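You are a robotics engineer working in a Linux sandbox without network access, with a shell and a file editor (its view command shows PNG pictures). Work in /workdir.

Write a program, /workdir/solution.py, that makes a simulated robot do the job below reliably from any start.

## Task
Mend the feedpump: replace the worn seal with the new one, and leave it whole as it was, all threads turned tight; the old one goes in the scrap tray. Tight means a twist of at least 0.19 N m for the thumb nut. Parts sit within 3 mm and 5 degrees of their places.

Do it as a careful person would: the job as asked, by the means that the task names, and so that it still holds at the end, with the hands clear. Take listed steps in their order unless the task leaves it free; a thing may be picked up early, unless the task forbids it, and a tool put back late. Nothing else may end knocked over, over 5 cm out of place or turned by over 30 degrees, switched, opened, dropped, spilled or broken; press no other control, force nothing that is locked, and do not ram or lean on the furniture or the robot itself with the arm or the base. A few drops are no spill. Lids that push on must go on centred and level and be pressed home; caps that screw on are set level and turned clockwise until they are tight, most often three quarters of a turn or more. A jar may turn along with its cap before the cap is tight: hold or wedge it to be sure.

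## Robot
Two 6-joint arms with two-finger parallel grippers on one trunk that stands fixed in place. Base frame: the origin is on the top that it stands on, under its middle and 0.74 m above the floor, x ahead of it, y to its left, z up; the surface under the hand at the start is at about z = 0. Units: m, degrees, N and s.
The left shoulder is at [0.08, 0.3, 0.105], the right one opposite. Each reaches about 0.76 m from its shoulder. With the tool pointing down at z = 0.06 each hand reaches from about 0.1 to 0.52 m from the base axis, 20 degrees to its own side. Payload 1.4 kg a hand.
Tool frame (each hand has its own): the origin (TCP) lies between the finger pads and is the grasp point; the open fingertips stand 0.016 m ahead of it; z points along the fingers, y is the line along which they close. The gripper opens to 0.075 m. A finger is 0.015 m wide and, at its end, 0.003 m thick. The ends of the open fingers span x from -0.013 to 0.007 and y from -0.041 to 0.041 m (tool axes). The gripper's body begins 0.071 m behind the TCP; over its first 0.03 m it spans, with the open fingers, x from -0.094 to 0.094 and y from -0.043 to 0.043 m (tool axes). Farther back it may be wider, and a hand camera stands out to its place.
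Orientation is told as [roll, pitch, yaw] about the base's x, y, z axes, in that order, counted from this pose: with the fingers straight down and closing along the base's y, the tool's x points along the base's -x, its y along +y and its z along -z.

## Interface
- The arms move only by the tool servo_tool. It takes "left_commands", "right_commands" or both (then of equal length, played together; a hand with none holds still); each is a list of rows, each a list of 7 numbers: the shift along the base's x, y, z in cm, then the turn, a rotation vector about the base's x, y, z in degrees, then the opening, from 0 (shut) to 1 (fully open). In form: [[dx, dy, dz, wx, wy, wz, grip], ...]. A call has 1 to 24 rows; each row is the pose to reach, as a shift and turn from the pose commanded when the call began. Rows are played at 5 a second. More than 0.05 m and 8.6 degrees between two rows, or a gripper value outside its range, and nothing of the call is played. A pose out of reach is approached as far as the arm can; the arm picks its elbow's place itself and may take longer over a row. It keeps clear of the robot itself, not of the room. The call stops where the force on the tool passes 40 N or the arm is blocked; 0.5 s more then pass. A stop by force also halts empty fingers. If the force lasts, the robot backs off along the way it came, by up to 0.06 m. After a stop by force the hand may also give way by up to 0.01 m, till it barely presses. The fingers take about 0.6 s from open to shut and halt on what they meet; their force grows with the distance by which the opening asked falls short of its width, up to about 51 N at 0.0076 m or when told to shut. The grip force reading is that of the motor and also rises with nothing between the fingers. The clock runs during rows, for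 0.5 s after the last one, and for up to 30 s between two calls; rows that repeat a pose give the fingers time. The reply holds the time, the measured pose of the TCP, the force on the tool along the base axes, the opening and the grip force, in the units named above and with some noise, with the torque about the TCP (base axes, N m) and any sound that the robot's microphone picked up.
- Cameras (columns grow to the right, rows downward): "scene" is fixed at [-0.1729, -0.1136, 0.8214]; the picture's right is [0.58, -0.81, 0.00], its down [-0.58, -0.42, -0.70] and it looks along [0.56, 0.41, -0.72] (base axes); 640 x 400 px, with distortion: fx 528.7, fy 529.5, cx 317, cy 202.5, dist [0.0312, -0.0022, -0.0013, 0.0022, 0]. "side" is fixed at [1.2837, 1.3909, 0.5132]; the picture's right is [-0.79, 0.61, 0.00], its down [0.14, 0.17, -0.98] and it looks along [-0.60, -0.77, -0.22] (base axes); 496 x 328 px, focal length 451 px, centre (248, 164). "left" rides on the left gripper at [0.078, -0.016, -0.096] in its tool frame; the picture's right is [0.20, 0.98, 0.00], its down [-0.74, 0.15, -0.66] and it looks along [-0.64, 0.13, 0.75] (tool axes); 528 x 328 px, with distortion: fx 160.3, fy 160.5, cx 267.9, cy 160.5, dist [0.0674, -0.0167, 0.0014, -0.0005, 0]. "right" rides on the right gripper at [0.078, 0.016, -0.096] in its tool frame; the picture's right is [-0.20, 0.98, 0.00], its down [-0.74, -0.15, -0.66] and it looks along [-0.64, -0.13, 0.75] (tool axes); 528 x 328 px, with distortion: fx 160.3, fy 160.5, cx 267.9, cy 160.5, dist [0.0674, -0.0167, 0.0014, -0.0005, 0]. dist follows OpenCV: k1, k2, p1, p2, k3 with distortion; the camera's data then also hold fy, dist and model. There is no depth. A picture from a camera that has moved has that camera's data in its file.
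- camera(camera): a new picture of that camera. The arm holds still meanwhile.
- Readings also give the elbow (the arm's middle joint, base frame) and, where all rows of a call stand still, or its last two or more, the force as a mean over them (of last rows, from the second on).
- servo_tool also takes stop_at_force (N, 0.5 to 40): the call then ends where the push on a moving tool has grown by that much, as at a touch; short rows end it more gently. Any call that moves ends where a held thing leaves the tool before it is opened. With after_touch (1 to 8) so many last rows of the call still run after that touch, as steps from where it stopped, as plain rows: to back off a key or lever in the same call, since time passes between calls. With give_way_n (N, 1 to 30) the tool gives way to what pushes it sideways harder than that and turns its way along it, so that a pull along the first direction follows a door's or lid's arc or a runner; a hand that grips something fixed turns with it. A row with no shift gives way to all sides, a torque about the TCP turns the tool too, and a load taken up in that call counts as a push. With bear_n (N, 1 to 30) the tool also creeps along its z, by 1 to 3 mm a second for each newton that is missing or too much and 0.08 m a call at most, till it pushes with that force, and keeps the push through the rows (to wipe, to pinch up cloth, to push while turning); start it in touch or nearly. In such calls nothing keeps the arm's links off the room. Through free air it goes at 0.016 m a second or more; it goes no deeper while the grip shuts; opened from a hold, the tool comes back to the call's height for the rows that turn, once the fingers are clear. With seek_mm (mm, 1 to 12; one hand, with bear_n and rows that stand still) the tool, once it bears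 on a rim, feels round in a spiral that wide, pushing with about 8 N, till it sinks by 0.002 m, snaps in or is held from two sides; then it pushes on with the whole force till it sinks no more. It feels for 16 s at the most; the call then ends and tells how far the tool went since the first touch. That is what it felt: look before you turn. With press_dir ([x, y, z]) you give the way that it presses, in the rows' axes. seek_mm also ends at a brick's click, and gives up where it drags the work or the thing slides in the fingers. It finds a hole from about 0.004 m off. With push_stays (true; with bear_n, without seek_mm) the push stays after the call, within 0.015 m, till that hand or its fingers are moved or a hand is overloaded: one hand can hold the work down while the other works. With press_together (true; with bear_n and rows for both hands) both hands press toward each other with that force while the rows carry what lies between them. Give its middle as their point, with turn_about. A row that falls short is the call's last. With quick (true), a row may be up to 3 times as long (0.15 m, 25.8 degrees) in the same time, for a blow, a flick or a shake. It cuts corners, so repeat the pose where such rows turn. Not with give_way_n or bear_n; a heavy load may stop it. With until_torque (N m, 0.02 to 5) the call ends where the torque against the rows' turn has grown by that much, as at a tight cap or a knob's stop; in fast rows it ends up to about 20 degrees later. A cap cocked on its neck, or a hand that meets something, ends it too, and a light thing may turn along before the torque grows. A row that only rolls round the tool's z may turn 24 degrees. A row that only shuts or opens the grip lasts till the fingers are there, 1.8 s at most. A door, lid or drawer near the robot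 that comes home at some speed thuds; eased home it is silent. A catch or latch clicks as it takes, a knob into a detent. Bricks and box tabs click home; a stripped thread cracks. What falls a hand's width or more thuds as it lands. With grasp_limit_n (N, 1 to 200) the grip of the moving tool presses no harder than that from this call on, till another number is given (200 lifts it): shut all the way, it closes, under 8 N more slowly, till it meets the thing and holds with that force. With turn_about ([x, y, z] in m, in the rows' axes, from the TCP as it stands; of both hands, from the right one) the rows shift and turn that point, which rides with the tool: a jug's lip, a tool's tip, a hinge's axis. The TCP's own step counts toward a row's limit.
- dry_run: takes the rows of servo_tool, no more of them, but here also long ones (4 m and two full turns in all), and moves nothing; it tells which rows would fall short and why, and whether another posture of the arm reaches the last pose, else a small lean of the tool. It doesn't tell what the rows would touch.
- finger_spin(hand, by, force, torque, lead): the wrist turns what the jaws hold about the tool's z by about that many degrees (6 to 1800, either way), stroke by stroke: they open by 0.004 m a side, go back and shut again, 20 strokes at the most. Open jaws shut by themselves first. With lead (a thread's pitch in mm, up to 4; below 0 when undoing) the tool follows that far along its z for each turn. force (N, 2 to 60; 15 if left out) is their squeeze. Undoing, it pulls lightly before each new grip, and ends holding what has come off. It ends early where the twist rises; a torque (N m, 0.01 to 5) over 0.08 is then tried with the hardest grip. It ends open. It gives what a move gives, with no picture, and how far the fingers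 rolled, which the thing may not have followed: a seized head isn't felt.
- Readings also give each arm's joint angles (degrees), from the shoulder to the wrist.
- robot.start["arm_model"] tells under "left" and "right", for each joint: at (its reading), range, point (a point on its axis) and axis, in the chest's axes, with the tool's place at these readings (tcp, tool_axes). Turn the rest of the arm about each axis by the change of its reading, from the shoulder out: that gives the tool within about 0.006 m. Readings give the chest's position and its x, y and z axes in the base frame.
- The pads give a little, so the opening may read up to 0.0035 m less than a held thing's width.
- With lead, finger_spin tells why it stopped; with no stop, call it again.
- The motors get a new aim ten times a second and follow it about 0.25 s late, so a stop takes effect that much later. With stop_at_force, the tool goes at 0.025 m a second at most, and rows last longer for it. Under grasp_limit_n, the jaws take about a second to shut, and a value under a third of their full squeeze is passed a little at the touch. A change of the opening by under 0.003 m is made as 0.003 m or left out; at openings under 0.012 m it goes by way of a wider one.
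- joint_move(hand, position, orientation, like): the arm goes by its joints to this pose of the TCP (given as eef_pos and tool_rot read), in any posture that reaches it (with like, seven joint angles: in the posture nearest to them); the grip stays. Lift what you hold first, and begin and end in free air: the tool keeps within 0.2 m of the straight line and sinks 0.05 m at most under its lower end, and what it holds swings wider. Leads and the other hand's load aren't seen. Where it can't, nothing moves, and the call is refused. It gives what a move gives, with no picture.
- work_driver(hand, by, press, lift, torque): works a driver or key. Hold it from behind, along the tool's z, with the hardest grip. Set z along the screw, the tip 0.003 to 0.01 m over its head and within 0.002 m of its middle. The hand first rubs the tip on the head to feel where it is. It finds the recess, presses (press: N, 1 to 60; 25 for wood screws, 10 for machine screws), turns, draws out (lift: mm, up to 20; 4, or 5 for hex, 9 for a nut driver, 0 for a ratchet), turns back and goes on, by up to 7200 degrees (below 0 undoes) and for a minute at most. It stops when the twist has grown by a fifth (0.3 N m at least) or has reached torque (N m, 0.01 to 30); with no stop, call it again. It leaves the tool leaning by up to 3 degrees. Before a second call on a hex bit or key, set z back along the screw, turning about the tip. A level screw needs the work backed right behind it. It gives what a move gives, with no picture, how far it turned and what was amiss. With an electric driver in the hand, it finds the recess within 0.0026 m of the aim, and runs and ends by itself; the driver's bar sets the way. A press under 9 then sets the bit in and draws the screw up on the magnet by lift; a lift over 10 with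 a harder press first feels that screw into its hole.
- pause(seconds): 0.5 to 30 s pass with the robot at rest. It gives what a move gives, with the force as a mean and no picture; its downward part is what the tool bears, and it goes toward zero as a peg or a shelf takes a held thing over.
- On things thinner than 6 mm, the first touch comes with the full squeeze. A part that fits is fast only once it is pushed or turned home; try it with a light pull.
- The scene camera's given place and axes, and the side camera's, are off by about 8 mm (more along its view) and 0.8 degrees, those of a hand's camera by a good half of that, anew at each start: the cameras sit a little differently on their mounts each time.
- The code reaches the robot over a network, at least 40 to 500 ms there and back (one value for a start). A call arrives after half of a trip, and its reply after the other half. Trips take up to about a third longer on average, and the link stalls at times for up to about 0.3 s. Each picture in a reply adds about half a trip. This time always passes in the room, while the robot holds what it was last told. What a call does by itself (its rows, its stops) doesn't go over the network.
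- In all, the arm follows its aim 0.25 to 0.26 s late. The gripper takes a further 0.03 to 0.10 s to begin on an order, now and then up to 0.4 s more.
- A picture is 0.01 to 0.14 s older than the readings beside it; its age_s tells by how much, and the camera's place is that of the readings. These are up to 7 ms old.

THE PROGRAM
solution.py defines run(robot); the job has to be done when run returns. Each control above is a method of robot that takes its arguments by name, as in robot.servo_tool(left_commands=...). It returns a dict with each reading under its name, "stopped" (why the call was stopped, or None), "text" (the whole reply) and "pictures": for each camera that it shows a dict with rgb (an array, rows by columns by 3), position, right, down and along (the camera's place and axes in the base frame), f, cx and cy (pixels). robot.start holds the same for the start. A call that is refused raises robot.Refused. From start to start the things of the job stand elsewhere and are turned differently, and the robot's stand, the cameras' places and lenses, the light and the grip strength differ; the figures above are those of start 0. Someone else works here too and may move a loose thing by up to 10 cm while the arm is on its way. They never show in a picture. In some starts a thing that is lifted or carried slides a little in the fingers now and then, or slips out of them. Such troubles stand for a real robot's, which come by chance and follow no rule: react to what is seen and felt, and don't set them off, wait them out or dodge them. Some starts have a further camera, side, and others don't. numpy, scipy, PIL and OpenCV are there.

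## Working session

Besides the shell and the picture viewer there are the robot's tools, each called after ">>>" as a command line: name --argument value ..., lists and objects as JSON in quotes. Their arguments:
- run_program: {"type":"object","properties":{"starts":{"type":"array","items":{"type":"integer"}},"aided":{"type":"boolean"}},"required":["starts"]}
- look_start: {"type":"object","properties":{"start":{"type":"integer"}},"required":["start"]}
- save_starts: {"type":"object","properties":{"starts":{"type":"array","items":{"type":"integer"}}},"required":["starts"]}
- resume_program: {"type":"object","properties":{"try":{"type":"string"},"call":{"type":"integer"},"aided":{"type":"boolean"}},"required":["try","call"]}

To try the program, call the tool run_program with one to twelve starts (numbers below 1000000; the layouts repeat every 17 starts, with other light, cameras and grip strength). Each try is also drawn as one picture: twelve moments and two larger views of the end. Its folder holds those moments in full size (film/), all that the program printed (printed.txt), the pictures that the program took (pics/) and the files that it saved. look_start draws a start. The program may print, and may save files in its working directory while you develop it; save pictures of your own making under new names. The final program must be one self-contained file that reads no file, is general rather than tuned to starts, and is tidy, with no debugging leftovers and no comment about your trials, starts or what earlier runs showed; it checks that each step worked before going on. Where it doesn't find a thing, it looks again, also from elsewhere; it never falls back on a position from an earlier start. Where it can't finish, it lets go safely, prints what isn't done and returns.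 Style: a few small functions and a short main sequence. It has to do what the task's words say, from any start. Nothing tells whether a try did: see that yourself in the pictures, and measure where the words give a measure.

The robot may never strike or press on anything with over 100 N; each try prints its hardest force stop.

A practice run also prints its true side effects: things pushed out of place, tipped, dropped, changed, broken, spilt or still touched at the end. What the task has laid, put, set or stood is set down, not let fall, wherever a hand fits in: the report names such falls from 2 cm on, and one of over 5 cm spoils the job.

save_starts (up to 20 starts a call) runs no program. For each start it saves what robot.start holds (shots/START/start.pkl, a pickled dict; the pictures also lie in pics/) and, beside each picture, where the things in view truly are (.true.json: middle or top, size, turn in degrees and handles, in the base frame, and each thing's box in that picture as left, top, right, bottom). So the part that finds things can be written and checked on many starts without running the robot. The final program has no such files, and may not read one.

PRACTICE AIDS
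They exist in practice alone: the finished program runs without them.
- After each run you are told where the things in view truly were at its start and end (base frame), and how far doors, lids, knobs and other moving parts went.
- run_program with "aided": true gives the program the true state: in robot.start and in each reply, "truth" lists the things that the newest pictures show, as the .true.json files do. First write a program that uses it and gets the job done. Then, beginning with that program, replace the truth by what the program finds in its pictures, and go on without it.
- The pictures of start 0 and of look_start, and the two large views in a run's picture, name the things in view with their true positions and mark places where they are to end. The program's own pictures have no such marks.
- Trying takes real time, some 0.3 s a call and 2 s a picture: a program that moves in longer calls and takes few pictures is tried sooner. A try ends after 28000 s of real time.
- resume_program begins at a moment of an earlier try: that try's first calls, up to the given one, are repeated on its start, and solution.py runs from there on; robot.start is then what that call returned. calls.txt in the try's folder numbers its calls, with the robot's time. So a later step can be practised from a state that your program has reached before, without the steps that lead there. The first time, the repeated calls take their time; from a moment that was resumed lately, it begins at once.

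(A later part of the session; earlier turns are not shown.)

View /workdir/tmp/o.png

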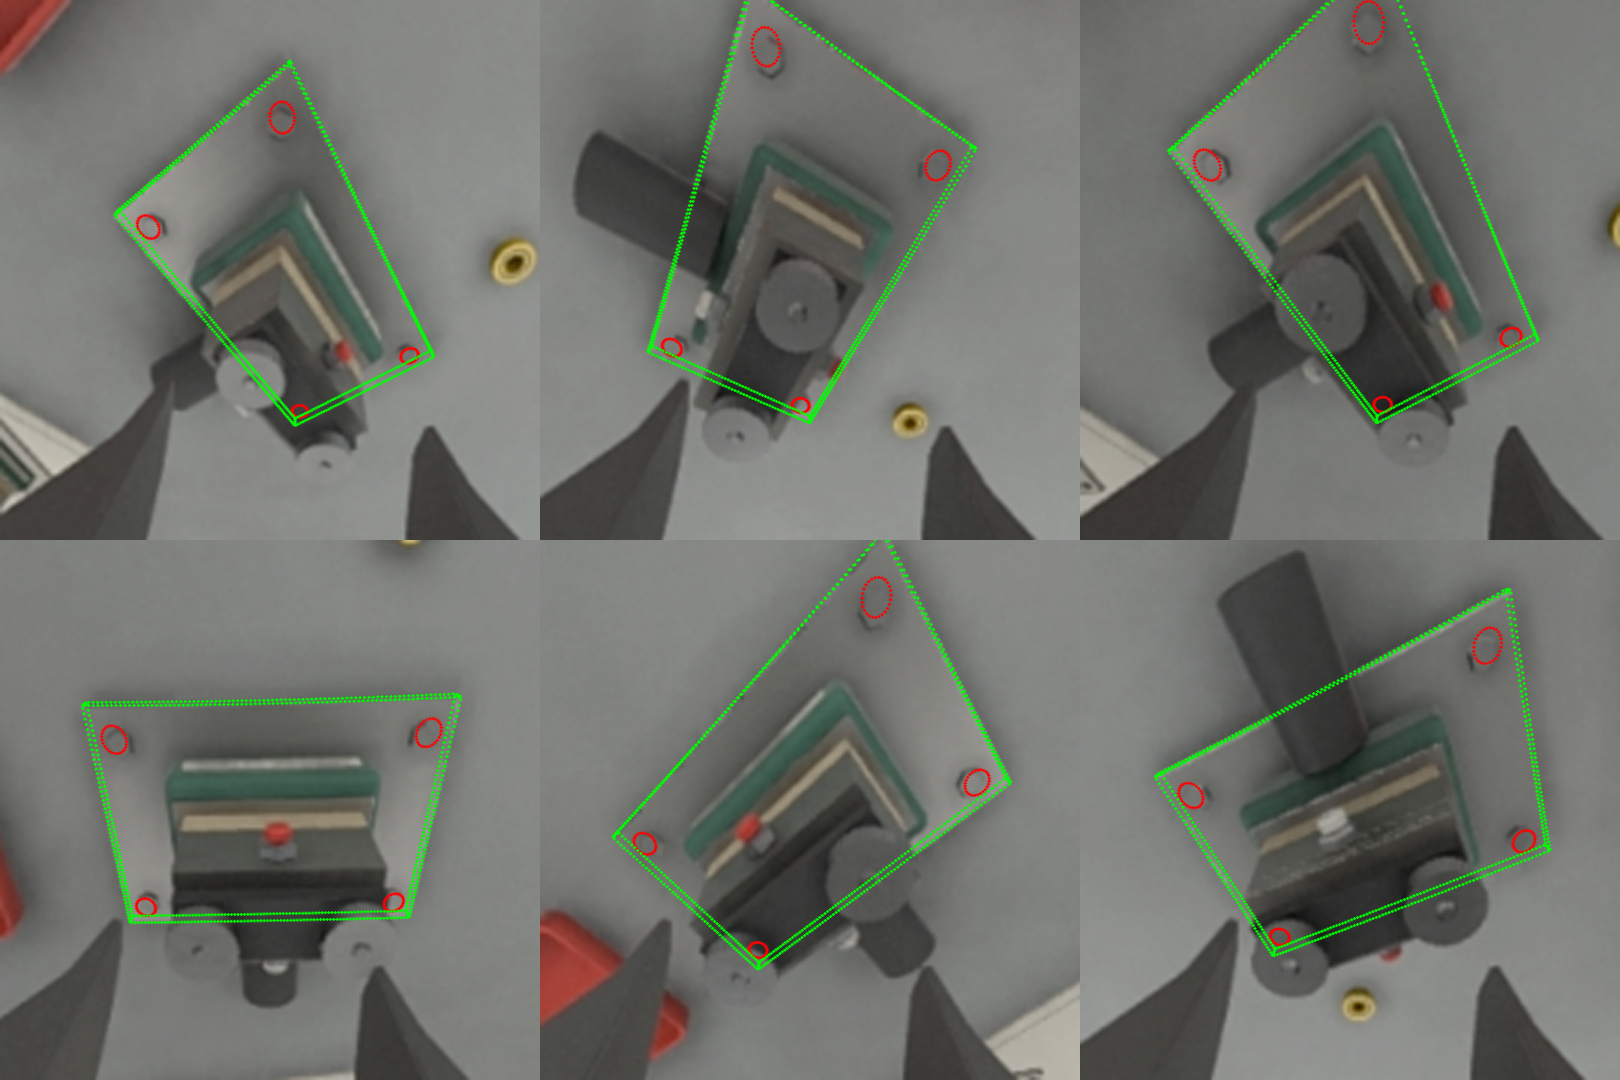

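```bash
cd /workdir && ls && cat build.sh && wc -l p*.py && cat p1_shapes.py p2_view.py
```

```text
build.sh
dev.json
mont.py
old
p1_shapes.py
p2_view.py
p3_things.py
p4_arm.py
p5_job.py
p9_dev.py
pics
runs
shots
solution.py
start0
tmp
cat p1_shapes.py p2_view.py p3_things.py p4_arm.py p5_job.py > solution.py
[ "$1" = final ] || cat p9_dev.py >> solution.py
python3 -c "import ast;ast.parse(open('solution.py').read())"
  153 p1_shapes.py
  179 p2_view.py
   87 p3_things.py
  204 p4_arm.py
  753 p5_job.py
  137 p9_dev.py
 1513 total
"""Replaces the feed pump's worn seal with the new one, with one arm guided by its hand camera.

Lengths are in mm, angles in degrees, poses are 4 x 4 matrices.
"""
from functools import cache, partial
from itertools import product

import cv2
import numpy as np
from scipy.optimize import least_squares
from scipy.spatial import ConvexHull
from scipy.spatial.transform import Rotation

# ---------------------------------------------------------------- geometry

X, Y, Z = np.eye(3)
inv, norm = np.linalg.inv, np.linalg.norm


def pose(shift=(0, 0, 0), turn=(0, 0, 0)):
    """A pose from a shift and a rotation vector."""
    T = np.eye(4)
    T[:3, :3] = cv2.Rodrigues(np.radians(np.asarray(turn, float)))[0]
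    T[:3, 3] = shift
    return T


def carry(T, points):
    return np.asarray(points, float) @ T[:3, :3].T + T[:3, 3]


def unit(v):
    return v / np.maximum(norm(v, axis=-1, keepdims=True), 1e-9)


def difference(A, B):
    """The shift and turn, in base axes, that take pose B to pose A."""
    return np.r_[A[:3, 3] - B[:3, 3], Rotation.from_matrix(A[:3, :3] @ B[:3, :3].T).as_rotvec(degrees=True)]


def moved(T, step):
    """Pose T after such a shift and turn."""
    return pose(T[:3, 3] + step[:3], step[3:]) @ pose(-T[:3, 3]) @ T


def raised(T, by):
    return pose(Z * by) @ T


def apart(A, B):
    """The level distance between two poses."""
    return norm((A - B)[:2, 3])


def freedom(mm=0, deg=0, pivot=(0, 0, 0)):
    """The ways in which a pose is uncertain: one twist (shift, turn) per column."""
    shifts, turns = np.eye(3) * mm, np.eye(3) * deg
    twists = np.block([[shifts, 0 * shifts], [np.cross(pivot, np.radians(turns)), turns]]).T
    return twists[:, twists.any(axis=0)]


def segment(a, b, pitch=2.0):
    """Points along a straight edge, each with the edge's direction."""
    a, b = np.asarray(a, float), np.asarray(b, float)
    n = max(1, round(norm(b - a) / pitch))
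    return np.c_[a + np.outer((np.arange(n) + 0.5) / n, b - a), np.tile(unit(b - a), (n, 1))]


def circle(radius, centre, n=None):
    """Points round a level circle, each with the circle's direction."""
    a = np.linspace(0, 2 * np.pi, n or int(np.clip(5 * radius, 16, 56)), endpoint=False)
    spokes = np.c_[np.cos(a), np.sin(a), 0 * a]
    return np.c_[centre + radius * spokes, np.cross(Z, spokes)]


def carry_edges(T, edges):
    return np.c_[carry(T, edges[:, :3]), edges[:, 3:] @ T[:3, :3].T]


# ---------------------------------------------------------------- shapes

class Solid:
    """A convex body, with the edges that a camera can see on it."""

    def __init__(self, corners, lines=(), colour=None):
        self.corners, self.lines, self.colour = np.asarray(corners, float), np.reshape(lines, (-1, 6)), colour
        hull = ConvexHull(self.corners)
        self.planes = np.unique(hull.equations.round(6), axis=0)
        pairs = {tuple(sorted(pair)) for a, b, c in hull.simplices for pair in ((a, b), (b, c), (c, a))}
        wire = np.vstack([self.corners] + [segment(*self.corners[[a, b]], 3)[:, :3] for a, b in sorted(pairs)])
        self.wire = wire[np.unique(np.floor(wire / 3), axis=0, return_index=True)[1]]

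    def edges(self, eye):
        return self.lines

    def surface(self, rng, n=600):
        middle = self.corners.mean(axis=0)
        rays = rng.standard_normal((n, 3)) * np.ptp(self.corners, axis=0)
        depth = -(self.planes[:, :3] @ middle + self.planes[:, 3])
        return middle + rays / (rays @ self.planes[:, :3].T / depth).max(axis=1)[:, None]

    def gap(self, points):
        return (self.planes[:, :3] @ points.T + self.planes[:, 3:]).max(axis=0).min()

    def hides(self, points, eye, skin=0.3):
        normals, offsets = self.planes[:, :3].T, self.planes[:, 3] + skin
        start, end = points @ normals + offsets, eye @ normals + offsets
        crossing = start / np.where(start == end, 1e-9, start - end)
        enter = np.where(start > 0, np.where(end > 0, 2, crossing), 0).max(axis=1)
        leave = np.where((start <= 0) & (end > 0), crossing, 1).min(axis=1)
        return enter < leave


class Box(Solid):
    """An upright box with half sizes a and b, from height z0 to z1, perhaps with marks on it."""

    def __init__(self, a, b, z0, z1, marks=(), colour=None):
        c = [(x, y, z) for x in (-a, a) for y in (-b, b) for z in (z0, z1)]
        lines = [segment(c[i], c[i + k]) for i in range(8) for k in (1, 2, 4) if not i & k]
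        super().__init__(c, np.vstack([*lines, *marks]), colour)


class Round(Solid):
    """An upright cylinder from height z0 to z1, perhaps with marks on it."""

    def __init__(self, radius, z0, z1, marks=(), colour=None):
        self.radius, self.ends = radius, (z0, z1)
        corners = np.vstack([circle(radius, Z * z, 20)[:, :3] for z in self.ends])
        super().__init__(corners, np.vstack([*(circle(radius, Z * z) for z in self.ends), *marks]), colour)

    def edges(self, eye):
        graze = np.arccos(min(1, self.radius / max(np.hypot(*eye[:2]), 1e-9)))
        sides = [segment(*[(self.radius * np.cos(a), self.radius * np.sin(a), z) for z in self.ends], 1.5)
                 for a in np.arctan2(eye[1], eye[0]) + np.array([graze, -graze])]
        return np.vstack([self.lines] + sides)


class Placed(Solid):
    """A copy of a solid at pose T."""

    def __init__(self, solid, T):
        super().__init__(carry(T, solid.corners))
        self.solid, self.at = solid, T

    def edges(self, eye):
        return carry_edges(self.at, self.solid.edges(carry(inv(self.at), eye)))


def gap_between(solids, T, others, U):
    """The free space between solids at pose T and others at pose U; below 0 where they overlap."""
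    mine, theirs = (np.vstack([solid.wire for solid in group]) for group in (solids, others))
    mine, theirs = carry(inv(U) @ T, mine), carry(inv(T) @ U, theirs)
    return min(*(solid.gap(mine) for solid in others), *(solid.gap(theirs) for solid in solids))


# ---------------------------------------------------------------- pictures

class View:
    """One picture with its lens. `eye` is the camera's pose, `screens` are (solids, pose) that may hide things."""

    def __init__(self, picture):
        self.rgb = np.asarray(picture["rgb"], np.float32)
        self.size = np.array(self.rgb.shape[1::-1])
        self.f = np.array([picture["f"], picture.get("fy", picture["f"])])
        self.centre = np.array([picture["cx"], picture["cy"]])
        self.dist = np.array(picture.get("dist", np.zeros(5)), float)
        self.eye, self.screens, self.blurred = pose(1000 * np.array(picture["position"])), [], {}
        self.eye[:3, :3] = Rotation.from_matrix(np.array([picture[k] for k in ("right", "down", "along")]).T).as_matrix()
        self.lines, self.colours = edge_maps(self.rgb), colour_maps(self.rgb)

    def project(self, points):
        """The pixels of points in the base frame; those out of view land far outside."""
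        points = carry(inv(self.eye), points)
        x, y = (points[..., i] / np.maximum(points[..., 2], 1e-3) for i in (0, 1))
        k1, k2, p1, p2, k3 = self.dist
        r2 = np.minimum(x * x + y * y, 3.5)
        gain = 1 + r2 * (k1 + r2 * (k2 + r2 * k3))
        u, v = x * gain + 2 * p1 * x * y + p2 * (r2 + 2 * x * x), y * gain + 2 * p2 * x * y + p1 * (r2 + 2 * y * y)
        return np.clip(np.stack([u, v], -1) * self.f + self.centre, -9999, 9999)

    def patches(self, solid, near):
        """Places on the bench where a patch of the solid's colour puts it, the likeliest by size and nearness first."""
        _, _, stats, middles = cv2.connectedComponentsWithStats((self.colours[solid.colour] > 0.5).astype(np.uint8))
        lens = np.array([[self.f[0], 0, self.centre[0]], [0, self.f[1], self.centre[1]], [0, 0, 1]])
        rays = np.c_[cv2.undistortPoints(middles[:, None], lens, self.dist)[:, 0], np.ones(len(middles))] @ self.eye[:3, :3].T
        depths = (solid.corners[:, 2].mean() - self.eye[2, 3]) / np.minimum(rays[:, 2], -0.01)
        spots = (self.eye[:3, 3] + rays * depths[:, None]) * (1, 1, 0)
        sizes = stats[:, cv2.CC_STAT_AREA] * (depths / self.f[0]) ** 2 / np.ptp(solid.corners[:, :2], axis=0).prod()
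        odd = np.abs(np.log(sizes)) + norm(spots - near[:3, 3], axis=1) / 200
        return [pose(spots[k]) for k in np.argsort(odd) if k and stats[k, cv2.CC_STAT_AREA] > 3 and norm(spots[k]) < 900]

    def look_up(self, image, pixels, *layer):
        u, v = (np.clip(pixels[..., i] + 0.5, 0, self.size[i] - 1).astype(int) for i in (0, 1))
        return image[(*layer, v, u)]

    def maps(self, blur):
        if blur not in self.blurred:
            self.blurred[blur] = (np.array([cv2.GaussianBlur(m, (0, 0), blur) for m in self.lines]),
                                  {name: cv2.GaussianBlur(m, (0, 0), blur) for name, m in self.colours.items()})
        return self.blurred[blur]

    def unhidden(self, points, solids, T):
        """Those points, on solids at pose T, that the picture shows."""
        pixels = self.project(carry(T, points[:, :3]))
        points = points[((pixels > 3) & (pixels < self.size - 4)).all(axis=1)]
        for others, U in [(solids, T)] + [screen for screen in self.screens if screen[0] is not solids]:
            to_theirs, eye = inv(U) @ T, carry(inv(U), self.eye[:3, 3])
            for solid in others:
                if solid.gap(eye[None]) > 0:
                    points = points[~solid.hides(carry(to_theirs, points[:, :3]), eye)]
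        return points

    def edges(self, solids, T):
        eye = carry(inv(T), self.eye[:3, 3])
        return self.unhidden(np.vstack([solid.edges(eye) for solid in solids]), solids, T)

    def paint(self, solids, T):
        """The colour of each coloured solid in view, with points on its visible faces."""
        rng = np.random.default_rng(0)
        paint = [(solid.colour, self.unhidden(solid.surface(rng), solids, T)[:80]) for solid in solids if solid.colour]
        return [(colour, points) for colour, points in paint if len(points) > 3]

    def tint(self, solids, T):
        """How well the picture's colours suit solids at pose T, from 0 to 1."""
        shares = [self.look_up(self.colours[colour], self.project(carry(T, points))).mean() for colour, points in self.paint(solids, T)]
        return min(1, 2.5 * max(shares, default=1))

    def flow(self, points, T, ways):
        """The pixels of points at pose T, and how they move with each of the ways."""
        moves = ways[:3].T[:, None] + np.cross(np.radians(ways[3:].T)[:, None], points)
        pixels = self.project(carry(T, points))
        return pixels, ((self.project(carry(T, points + 0.01 * moves)) - pixels) / 0.01).transpose(1, 2, 0)

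    def normals(self, edges, T):
        along = self.project(carry(T, edges[:, :3] + 0.01 * edges[:, 3:])) - self.project(carry(T, edges[:, :3]))
        return unit(along)[:, ::-1] * (1, -1)

    def match(self, pixels, normals, reach):
        """For each edge point, the offset to the likeliest edge in the picture and how clear that edge is."""
        offsets = np.arange(-2.5 * reach - 0.5, 2.5 * reach + 0.6, 0.5)
        spots, along = pixels[:, None] + normals[:, None] * offsets[:, None], normals[:, ::-1] * (1, -1)
        step = sum(side * cv2.remap(self.rgb, (spots + (0.6 * side * normals + t * along)[:, None]).astype(np.float32), None,
                                    cv2.INTER_CUBIC, borderMode=cv2.BORDER_REPLICATE) for side in (-1, 1) for t in (-1, 0, 1))
        contrast = norm(step, axis=-1) / 3 ** 1.5
        left, middle, right = contrast[:, :-2], contrast[:, 1:-1], contrast[:, 2:]
        clear = np.where((middle >= left) & (middle > right), middle ** 2 / (middle ** 2 + 36), 0)
        best = np.argmax(clear * np.sqrt(middle) * np.exp(-0.5 * (offsets[1:-1] / reach) ** 2), axis=1)
        a, b, c, clear = (m[np.arange(len(best)), best] for m in (left, middle, right, clear))
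        return offsets[1:-1][best] + np.clip(0.25 * (a - c) / np.minimum(a - 2 * b + c, -1e-6), -0.25, 0.25), clear


def colour_maps(rgb):
    """How much each pixel looks like each of the colours of the job, from 0 to 1."""
    logs, grey = np.log(cv2.GaussianBlur(rgb, (0, 0), 0.7) + 12), np.clip(rgb.mean(axis=-1), 12, 255)
    warm, lush = logs[..., 0] - logs[..., 2], logs[..., 1] - logs[..., 0]
    warm, lush = warm - np.median(warm), lush - np.median(lush)

    def above(value, low, high):
        return np.clip((value - low) / (high - low), 0, 1)

    yellow = above(warm + lush, 0.3, 0.55) * above(lush, -0.42, -0.32)
    return {"green": above(lush, 0.12, 0.35) * above(warm + lush, -0.08, 0.02),
            "red": above(-lush, 0.45, 0.8),
            "tan": above(warm, 0.12, 0.28) * above(-warm, -0.75, -0.6) * above(lush, -0.35, -0.25) * (1 - cv2.dilate(yellow, np.ones((5, 5)))),
            "yellow": yellow,
            "blue": above(-warm - lush, 0.3, 0.6),
            "dark": above(cv2.medianBlur(grey.astype(np.uint8), 21) / grey, 1.2, 1.7)}


def edge_maps(rgb):
    """How clear an edge is at each pixel, for eight directions of its normal."""
    smooth = cv2.GaussianBlur(rgb, (0, 0), 0.7)
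    gx, gy = (cv2.Sobel(smooth, -1, dx, 1 - dx) / 8 for dx in (1, 0))
    maps = np.array([norm(gx * np.cos(a) + gy * np.sin(a), axis=-1) for a in np.arange(8) * np.pi / 8])
    return ((maps - 0.8 * maps.mean(axis=0)) / (maps.max(axis=0) + 8)).astype(np.float32)


def search(view, solids, T, ways, blurs, tries):
    """Samples poses of solids round T, from coarse to fine, for the best match of edges and colours. Also gives its score."""
    rng, n = np.random.default_rng(0), ways.shape[1]
    amount, spread, score = np.zeros(n), np.eye(n), 0.0
    for blur in blurs:
        edges = rng.permutation(view.edges(solids, T))[:200]
        if len(edges) < 20:
            return T, 0.0
        lines, colours = view.maps(blur)
        normals, (pixels, flow) = view.normals(edges, T), view.flow(edges[:, :3], T, ways)
        bins = np.round(np.arctan2(normals[:, 1], normals[:, 0]) * 8 / np.pi).astype(int) % 8
        paint = [(colours[colour], *view.flow(points, T, ways)) for colour, points in view.paint(solids, T)]
        step = np.zeros(n)
        for _ in range(3):
            steps = np.vstack([step, step + rng.standard_normal((tries, n)) @ spread.T])
            scores = view.look_up(lines, pixels + np.tensordot(steps, flow, (1, 2)), bins).mean(axis=1) * (1 + blur)
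            for image, spots, moves in paint:
                scores += 0.5 * view.look_up(image, spots + np.tensordot(steps, moves, (1, 2))).mean(axis=1) / len(paint)
            scores -= 0.004 * ((amount + steps) ** 2).sum(axis=1)
            step, score = steps[np.argmax(scores)], scores.max()
            spread = np.linalg.cholesky(np.cov(steps[np.argsort(-scores)[:max(tries // 40, 12)]].T) + 1e-4 * np.eye(n))
        amount += step
        T = T @ pose(*(ways @ step).reshape(2, 3))
        spread = 1.5 * spread + 0.1 * np.eye(n)
    return T, float(score)


def fit(view, solids, T, ways):
    """Refines the pose T of solids along the given ways. Also gives the share of their edges that it found."""
    amount = np.zeros(ways.shape[1])
    for reach in (2, 1.5, 1, 0.7, 0.7):
        edges = view.edges(solids, T)
        if len(edges) < 20:
            return T, 0.0
        normals, (pixels, flow) = view.normals(edges, T), view.flow(edges[:, :3], T, ways)
        offset, clear = view.match(pixels, normals, reach)
        J, step = np.einsum("ni,nik->nk", normals, flow), 0 * amount
        for _ in range(5):
            weight = 2 * clear / (1 + ((offset - J @ step) / (0.6 * reach)) ** 2) ** 2
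            step = np.linalg.solve(J.T * weight @ J + np.eye(len(step)), J.T @ (weight * offset) - amount)
        amount += step
        T = T @ pose(*(ways @ step).reshape(2, 3))
    return T, float(np.mean(clear * (np.abs(offset - J @ step) < 0.7)))


def follow(view, solids, T, ways):
    """The pose of solids that are known to be near T, and how well they fit there."""
    return fit(view, solids, search(view, solids, T, ways, (1.5, 0.8), 800)[0], ways)


def find(view, solids, starts, ways, most=3):
    """The best fits of solids, as (pose, share), from many rough starting poses."""
    rough = sorted((search(view, solids, T, ways, (3,), 300) for T in starts), key=lambda found: -found[1])
    fine = [fit(view, solids, search(view, solids, T, ways, (3, 1.5, 0.8), 2000)[0], ways) for T, _ in rough[:most]]
    return sorted(fine, key=lambda found: -found[1])
```

```bash
cd /workdir && cat p3_things.py
```

```text
# ---------------------------------------------------------------- the things of the job

DOWN = np.diag([-1.0, 1.0, -1.0, 1.0])
FULL_OPENING, FINGERTIP = 75, 16
FINGER_OUTLINE = np.array([[5.5, 23.2, -49.9], [5.4, 7.4, -11.7], [5.2, 4.7, 4.2], [5.2, 2.3, 17], [3.2, 0.2, 16],
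                           [-5.9, 0.2, 16], [-16.8, 0, 3.5], [-48.3, 2, -32]])
FINGER_KNEE = [[5.4, 0, -12], [5.4, 7.6, -12], [-31, 0, -12], [-31, 7.6, -12]]
FINGER_PIECES = (FINGER_KNEE + [[5.3, 0, 16.5], [5.3, 2.5, 16.5], [-6, 0, 16.5], [-6, 2.5, 16.5]],
                 FINGER_KNEE + [[7, 0, -70], [7, 32, -70], [-65, 0, -55], [-65, 26, -55]])
GRIPPER_BODY = Box(94, 48, -125, -64)


@cache
def gripper(width):
    """The gripper's solids in the tool's frame, at this opening."""
    return [Solid((piece + Y * width / 2) * (1, side, 1)) for piece in FINGER_PIECES for side in (1, -1)] + [GRIPPER_BODY]


def finger_outline(width):
    """The fingers' edges as the hand camera sees them, on a token body that hides nothing."""
    outlines = [(FINGER_OUTLINE + Y * width / 2) * (1, side, 1) for side in (1, -1)]
    lines = [segment(a, b, 3) for outline in outlines for a, b in zip(outline, outline[1:])]
    return [Solid([0 * X, 0.1 * X, 0.1 * Y, 0.1 * Z], np.vstack(lines))]


# The pump's frame: x along the line of its studs, y toward its motor, z up from the bench.
STUDS, STUD_TOP, PLUNGER_TOP, PLATE_TOP, TRAY_FLOOR = (28, -28), 126, 95.3, 8.2, 4
PUMP = [Box(84.3, 54.3, 0, PLATE_TOP), Box(47.3, 32.8, PLATE_TOP, 40, colour="green"), Box(43.9, 26, 40, 46),
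        Box(38.8, 19.9, 46, 62.4, colour="tan"), Placed(Round(16.9, 33, 92.8), pose(Z * 28, -90 * X))]
POSTS = [Solid(Round(radius, z0, z1).corners + X * x) for x, radius, z0, z1 in
         [(0, 11.5, 62, 70), (0, 4.5, 70, PLUNGER_TOP), *((x, 2.5, 62, STUD_TOP) for x in STUDS)]]
QUARTERS = [pose(turn=Z * turn) for turn in range(0, 360, 90)]
TRAY_RIM = np.vstack([carry_edges(T, segment((54, -47, 25), (54, 47, 25))) for T in QUARTERS])
TRAY = [Solid(Box(54, 54, 0, TRAY_FLOOR).corners, TRAY_RIM, "red")] + [Solid(carry(T, Box(2, 54, 0, 25).corners + 52 * X)) for T in QUARTERS]
HOLE = Round(2.4, -0.4, 0).corners
HEAD = [Box(38.8, 19.8, 0, 40, [circle(3.4, (x, 0, 40)) for x in STUDS]), Solid(Box(6, 34, 24, 36).corners),
        *(Solid(HOLE + (x, 0, 40), colour="dark") for x in STUDS)]
BAR = [Box(38.8, 12.9, 0, 8.7, [circle(3.4, (x, 0, 8.7)) for x in STUDS])]
NUT = [Round(13.1, 3.8, 12.9, [circle(3, Z * 12.9)]), Round(8.6, 0, 3.8, [circle(3, 0 * Z)]),
       *(Solid(HOLE + Z * z, colour="dark") for z in (12.9, 0.4))]
COLLAR = [Round(11, 0, 9, [circle(5.4, Z * 9)], "blue")]
NEW_SEAL = [Round(10.5, 0, 10, colour="yellow")]
WORN_SEAL = [Round(10.5, 0, 10, [circle(4.5, Z * 10)], "tan")]
ROBOT_FOOT = [Box(45, 105, 0, 10), Round(60, 0, 160)]
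MAST = [Round(55, 0, 400)]
GOOD_FIT, FAINT_FIT = 0.42, 0.27


class Thing:
    """Something on the bench. `turns` are the headings to try when looking for it, `berth` the room to leave round it.

    `tips` holds the tilts at which it can lie, each with the weight to give to a sighting of it so.
    """

    def __init__(self, name, solids, turns=(0,), berth=22, at=None):
        self.name, self.solids, self.turns, self.berth, self.at = name, list(solids), turns, berth, at
        self.last_at, self.may_hang, self.tips, self.middle = None, False, {0: 1}, solids[0].corners.mean(axis=0)
        self.painted = next((solid for solid in solids if solid.colour), None)
        self.least_fit = FAINT_FIT if self.painted and isinstance(self, Part) else GOOD_FIT

    def tipped(self, angle):
        """Its pose when it is tipped by this angle about its y axis and stands on the origin."""
        T = pose(turn=angle * Y)
        corners = carry(T, np.vstack([solid.corners for solid in self.solids]))
        return pose(-corners.min(axis=0) * Z - carry(T, self.middle) * X) @ T


class Part(Thing):
    """A part that rests at `seat` on the pump, round a post that ends at `post`; screwed tight it sits `thread` lower.

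    The fingers take it across its `width`, `hold` along its x from its middle, with one of the `leans`.
    """

    def __init__(self, name, solids, width, seat, post, hold=0, leans=(0, 12, 24, 36), turns=(0,), berth=28, thread=0):
        super().__init__(name, solids, turns, berth)
        self.width, self.seat, self.post, self.hold, self.leans = width, pose(seat), post, hold, leans
        self.round, self.height = isinstance(solids[0], Round), solids[0].corners[:, 2].max()
        self.home, self.envelope, self.misses = raised(self.seat, -thread), Box(45, 36, 0, post + self.height), []
        self.tips = {0: 1, 90: 0.95, 180: 1.25} if thread else {0: 1, 90: 0.95} if self.round else {0: 1}
        self.seated = [Placed(solid, self.home) for solid in solids]

    def grip(self, lean, turn=0, rise=0):
        """The tool's pose in the part's frame, with the fingers' lowest corner `rise` above the part's foot."""
        T = pose(turn=Z * turn) @ pose(X * self.hold, Z * 180) @ DOWN @ pose(turn=-lean * Y) @ pose(-FINGERTIP * Z)
        return raised(T, rise - carry(T, FINGER_PIECES[0])[:, 2].min())
```

```bash
cd /workdir && cat p4_arm.py
```

```text
# ---------------------------------------------------------------- the arm

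JOINTS = [0, 1, 3, 4, 5, 6]
SHAKE, MOST_SAG = np.array([0.8, 1.3, -1.3, 1.0, 1.0, 0.9]), 2.0


class Setback(Exception):
    """Something is not as it should be, and the step has to begin again."""


class Chain:
    """The kinematics of one arm, in the base frame."""

    def __init__(self, start, hand):
        model, chest = start["arm_model"][hand], np.array(start["chest position"])
        self.at, self.range = np.array(model["at"])[JOINTS], np.array(model["range"])[JOINTS]
        self.points, self.axes = 1000 * (np.array(model["point"])[JOINTS] + chest), unit(np.array(model["axis"])[JOINTS])
        self.tool = pose(1000 * (model["tcp"] + chest))
        self.tool[:3, :3] = Rotation.from_matrix(np.array(model["tool_axes"]).T).as_matrix()
        self.shoulder = self.points[0] * (1, 1, 0)

    def forward(self, angles):
        """The tool's pose, and its shift and turn for a degree of each joint."""
        T, points, axes = np.eye(4), [], []
        for point, axis, angle in zip(self.points, self.axes, angles - self.at):
            points.append(carry(T, point))
            axes.append(T[:3, :3] @ axis)
            joint = pose(point, axis * angle)
            joint[:3, 3] -= joint[:3, :3] @ point
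            T = T @ joint
        T = T @ self.tool
        return T, np.c_[np.cross(np.radians(axes), T[:3, 3] - points), axes].T

    def solve(self, goal):
        """The joint angles for a tool pose; far beyond the joints' range if there are none."""
        angles = np.array([0, 20, 80, 80, 90, 0.0])
        for _ in range(30):
            T, J = self.forward(angles)
            miss = difference(goal, T)
            if np.abs(miss).max() < 0.002:
                return angles
            step = np.linalg.solve(J.T @ J + 1e-4 * np.eye(6), J.T @ miss)
            angles += step * min(1, 30 / np.abs(step).max())
        return np.full(6, 999.0)

    def margin(self, angles):
        """How many degrees the joints have left."""
        return min(np.min(angles - self.range[:, 0]), np.min(self.range[:, 1] - angles))


class Arm:
    """One arm. It takes true poses: `offsets` and `bias` correct its readings, `lead` makes up for its sag."""

    def __init__(self, robot, hand):
        self.robot, self.hand, self.chain = robot, hand, Chain(robot.start, hand)
        self.offsets, self.bias, self.lead, self.empty_lead = np.zeros((4, 6))
        self.note(robot.start)
        self.sent, self.aim, self.opening = self.read, self.angles, FULL_OPENING
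        self.mount = self.given_mount = inv(self.read) @ View(robot.start["pictures"][hand]).eye

    def note(self, reply):
        turn = Rotation.from_euler("xyz", reply[self.hand + "_tool_rot"], degrees=True).as_rotvec(degrees=True)
        self.read = pose(1000 * np.array(reply[self.hand + "_eef_pos"]), turn) @ DOWN
        self.angles = self.chain.solve(self.read)
        self.width, self.stopped = 1000 * reply[self.hand + "_width"], reply.get("stopped") or ""

    def pose_at(self, angles):
        return moved(self.chain.forward(angles + self.offsets)[0], self.bias)

    def angles_for(self, tool):
        return self.chain.solve(moved(tool, -self.bias)) - self.offsets

    @property
    def tool(self):
        return self.pose_at(self.angles)

    def margin(self, tool):
        return self.chain.margin(self.angles_for(tool))

    def above(self, point, height, swing=0):
        """The upright hand over a point, turned by swing from facing away from its shoulder."""
        x, y, _ = point - self.chain.shoulder
        return pose((*point[:2], height), Z * (np.degrees(np.arctan2(y, x)) + swing)) @ DOWN

    def leaned(self, tool, margin=2):
        """The pose, leaned about the fingertips and away from the shoulder as far as the wrist needs."""
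        tip = carry(tool, FINGERTIP * Z)
        axis = np.cross(unit((tip - self.chain.shoulder) * (1, 1, 0)), Z)
        leans = (pose(tip, axis * angle) @ pose(-tip) @ tool for angle in [*range(6), *range(6, 46, 3)])
        return next((T for T in leans if self.margin(T) > margin), tool)

    def play(self, way, openings=None, **options):
        """Runs through a list of joint angles, each with its opening."""
        if min(map(self.chain.margin, way)) < -3:
            raise Setback("a pose is out of reach")
        rows, last, longest = [], self.sent, np.array([45, 8.4]) * (3 if options.get("quick") else 1)
        for angles, opening in zip(way, openings or [self.opening] * len(way)):
            step = difference(self.chain.forward(angles + self.lead)[0], last)
            n = int(max(norm(step.reshape(2, 3), axis=1) / longest)) + 1
            rows += [(moved(last, step * k / n), opening) for k in range(1, n + 1)]
            last = rows[-1][0]
        for first in range(0, len(rows), 24):
            part = rows[first:first + 24]
            commands = [np.r_[difference(T, self.sent) * (0.1, 0.1, 0.1, 1, 1, 1), opening / FULL_OPENING].tolist() for T, opening in part]
            self.note(self.robot.servo_tool(**{self.hand + "_commands": commands}, **options))
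            (self.sent, self.opening), self.aim = part[-1], way[-1]
            if self.stopped:
                self.sent, self.aim, self.lead, self.empty_lead = self.read, self.angles, np.zeros(6), np.zeros(6)
                if "torque" not in self.stopped:
                    raise Setback(self.stopped)
                return

    def line(self, goal, pace):
        start = self.pose_at(self.aim)
        step = difference(goal, start)
        n = int(max(norm(step[:3]) / pace, norm(step[3:]) / 8.2)) + 1
        return [self.angles_for(moved(start, step * k / n)) for k in range(1, n + 1)]

    def move(self, goal, pace=25):
        self.play(self.line(goal, pace))

    def rise(self, by):
        self.move(self.leaned(raised(self.tool, by)), pace=10)

    def ease(self, goal, pace=12, rests=0):
        """Goes straight to the goal and, after so many rows of rest, works the joints' friction off with a small fading shake."""
        way = self.line(goal, pace)
        self.play(way[:-1] + way[-1:] * rests + [way[-1] + SHAKE * (1 - k / 10) * (-1) ** k for k in range(11)])

    def settle(self, goal, within=1.0, pace=12):
        """Eases to a goal in free air till the hand is there, learning how the arm sags."""
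        for _ in range(4):
            self.ease(goal, pace)
            lead = self.lead + self.aim - self.angles
            if np.abs(lead).max() > (MOST_SAG if self.opening else 2 * MOST_SAG):
                self.lead = self.empty_lead = np.zeros(6)
                raise Setback("something is in the hand's way")
            self.lead = lead
            if norm(difference(goal, self.tool)) < within:
                return

    def rub(self, goal, radius=8):
        """Circles round a goal that lies beyond what the hand touches, so that a hole finds its post."""
        ks = np.arange(24)
        radii = radius * np.minimum(1, np.minimum(0.3 + ks / 8, (24 - ks) / 4))
        self.play([self.angles_for(pose((r * np.cos(0.7 * k), r * np.sin(0.7 * k), 1)) @ goal) for k, r in zip(ks, radii)])
        self.ease(goal)

    def touch_down(self, goal, deepest=15):
        """Lowers the hand past the goal till something bears it. Gives how high above the goal that is."""
        for depth in range(5, deepest + 1, 5):
            self.ease(raised(goal, -depth), pace=5, rests=2)
            height = (self.tool - goal)[2, 3]
            if height > 2 - depth:
                break
        return height

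    def shut(self):
        self.empty_lead = self.lead
        self.play([self.aim] * 2, [0, 0])

    def open(self, opening):
        """Stops pushing, then opens the fingers."""
        self.lead = self.empty_lead if self.opening == 0 else self.lead
        self.play([self.angles] * 3, [self.opening, opening, opening])

    def look(self):
        view = View(self.robot.camera(camera=self.hand)["pictures"][self.hand])
        self.angles = self.chain.solve(view.eye @ inv(self.given_mount))
        return view

    def find_mount(self):
        """Finds where the hand camera truly sits, from the open fingers in its picture."""
        view = self.look()
        view.eye = self.given_mount
        fingers, share = find(view, finger_outline(self.width), [np.eye(4)], freedom(4, 0.3, view.eye[:3, 3]))[0]
        self.mount = inv(fingers) @ self.given_mount
        return share


class Survey:
    """Where the pump stands and how the arm's joints are off, from the sightings of the pump."""

    def __init__(self, arm, guess):
        self.arm, self.guess, self.sightings, self.values = arm, guess, [], np.r_[arm.offsets, 0, 0, 0]

    def pump(self, values):
        return moved(self.guess, np.r_[values[6:8], 0, 0, 0, values[8]])

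    def add(self, tool):
        """Takes the tool's pose in the pump's frame, as just seen. Gives the pump's pose."""
        arm = self.arm
        self.sightings.append((arm.angles, tool))

        def misses(values):
            pump = self.pump(values)
            return np.concatenate([difference(pump @ seen, arm.chain.forward(angles + values[:6])[0]) / (0.8, 0.8, 0.8, 0.2, 0.2, 0.2)
                                   for angles, seen in self.sightings] + [values / (1, 2.5, 2.5, 2.5, 2, 2, 20, 20, 5)])
        self.values = least_squares(misses, self.values, loss="soft_l1", max_nfev=8).x
        arm.offsets = self.values[:6]
        arm.bias = difference(self.pump(self.values) @ tool, arm.chain.forward(arm.angles + arm.offsets)[0])
        return self.pump(self.values)
```

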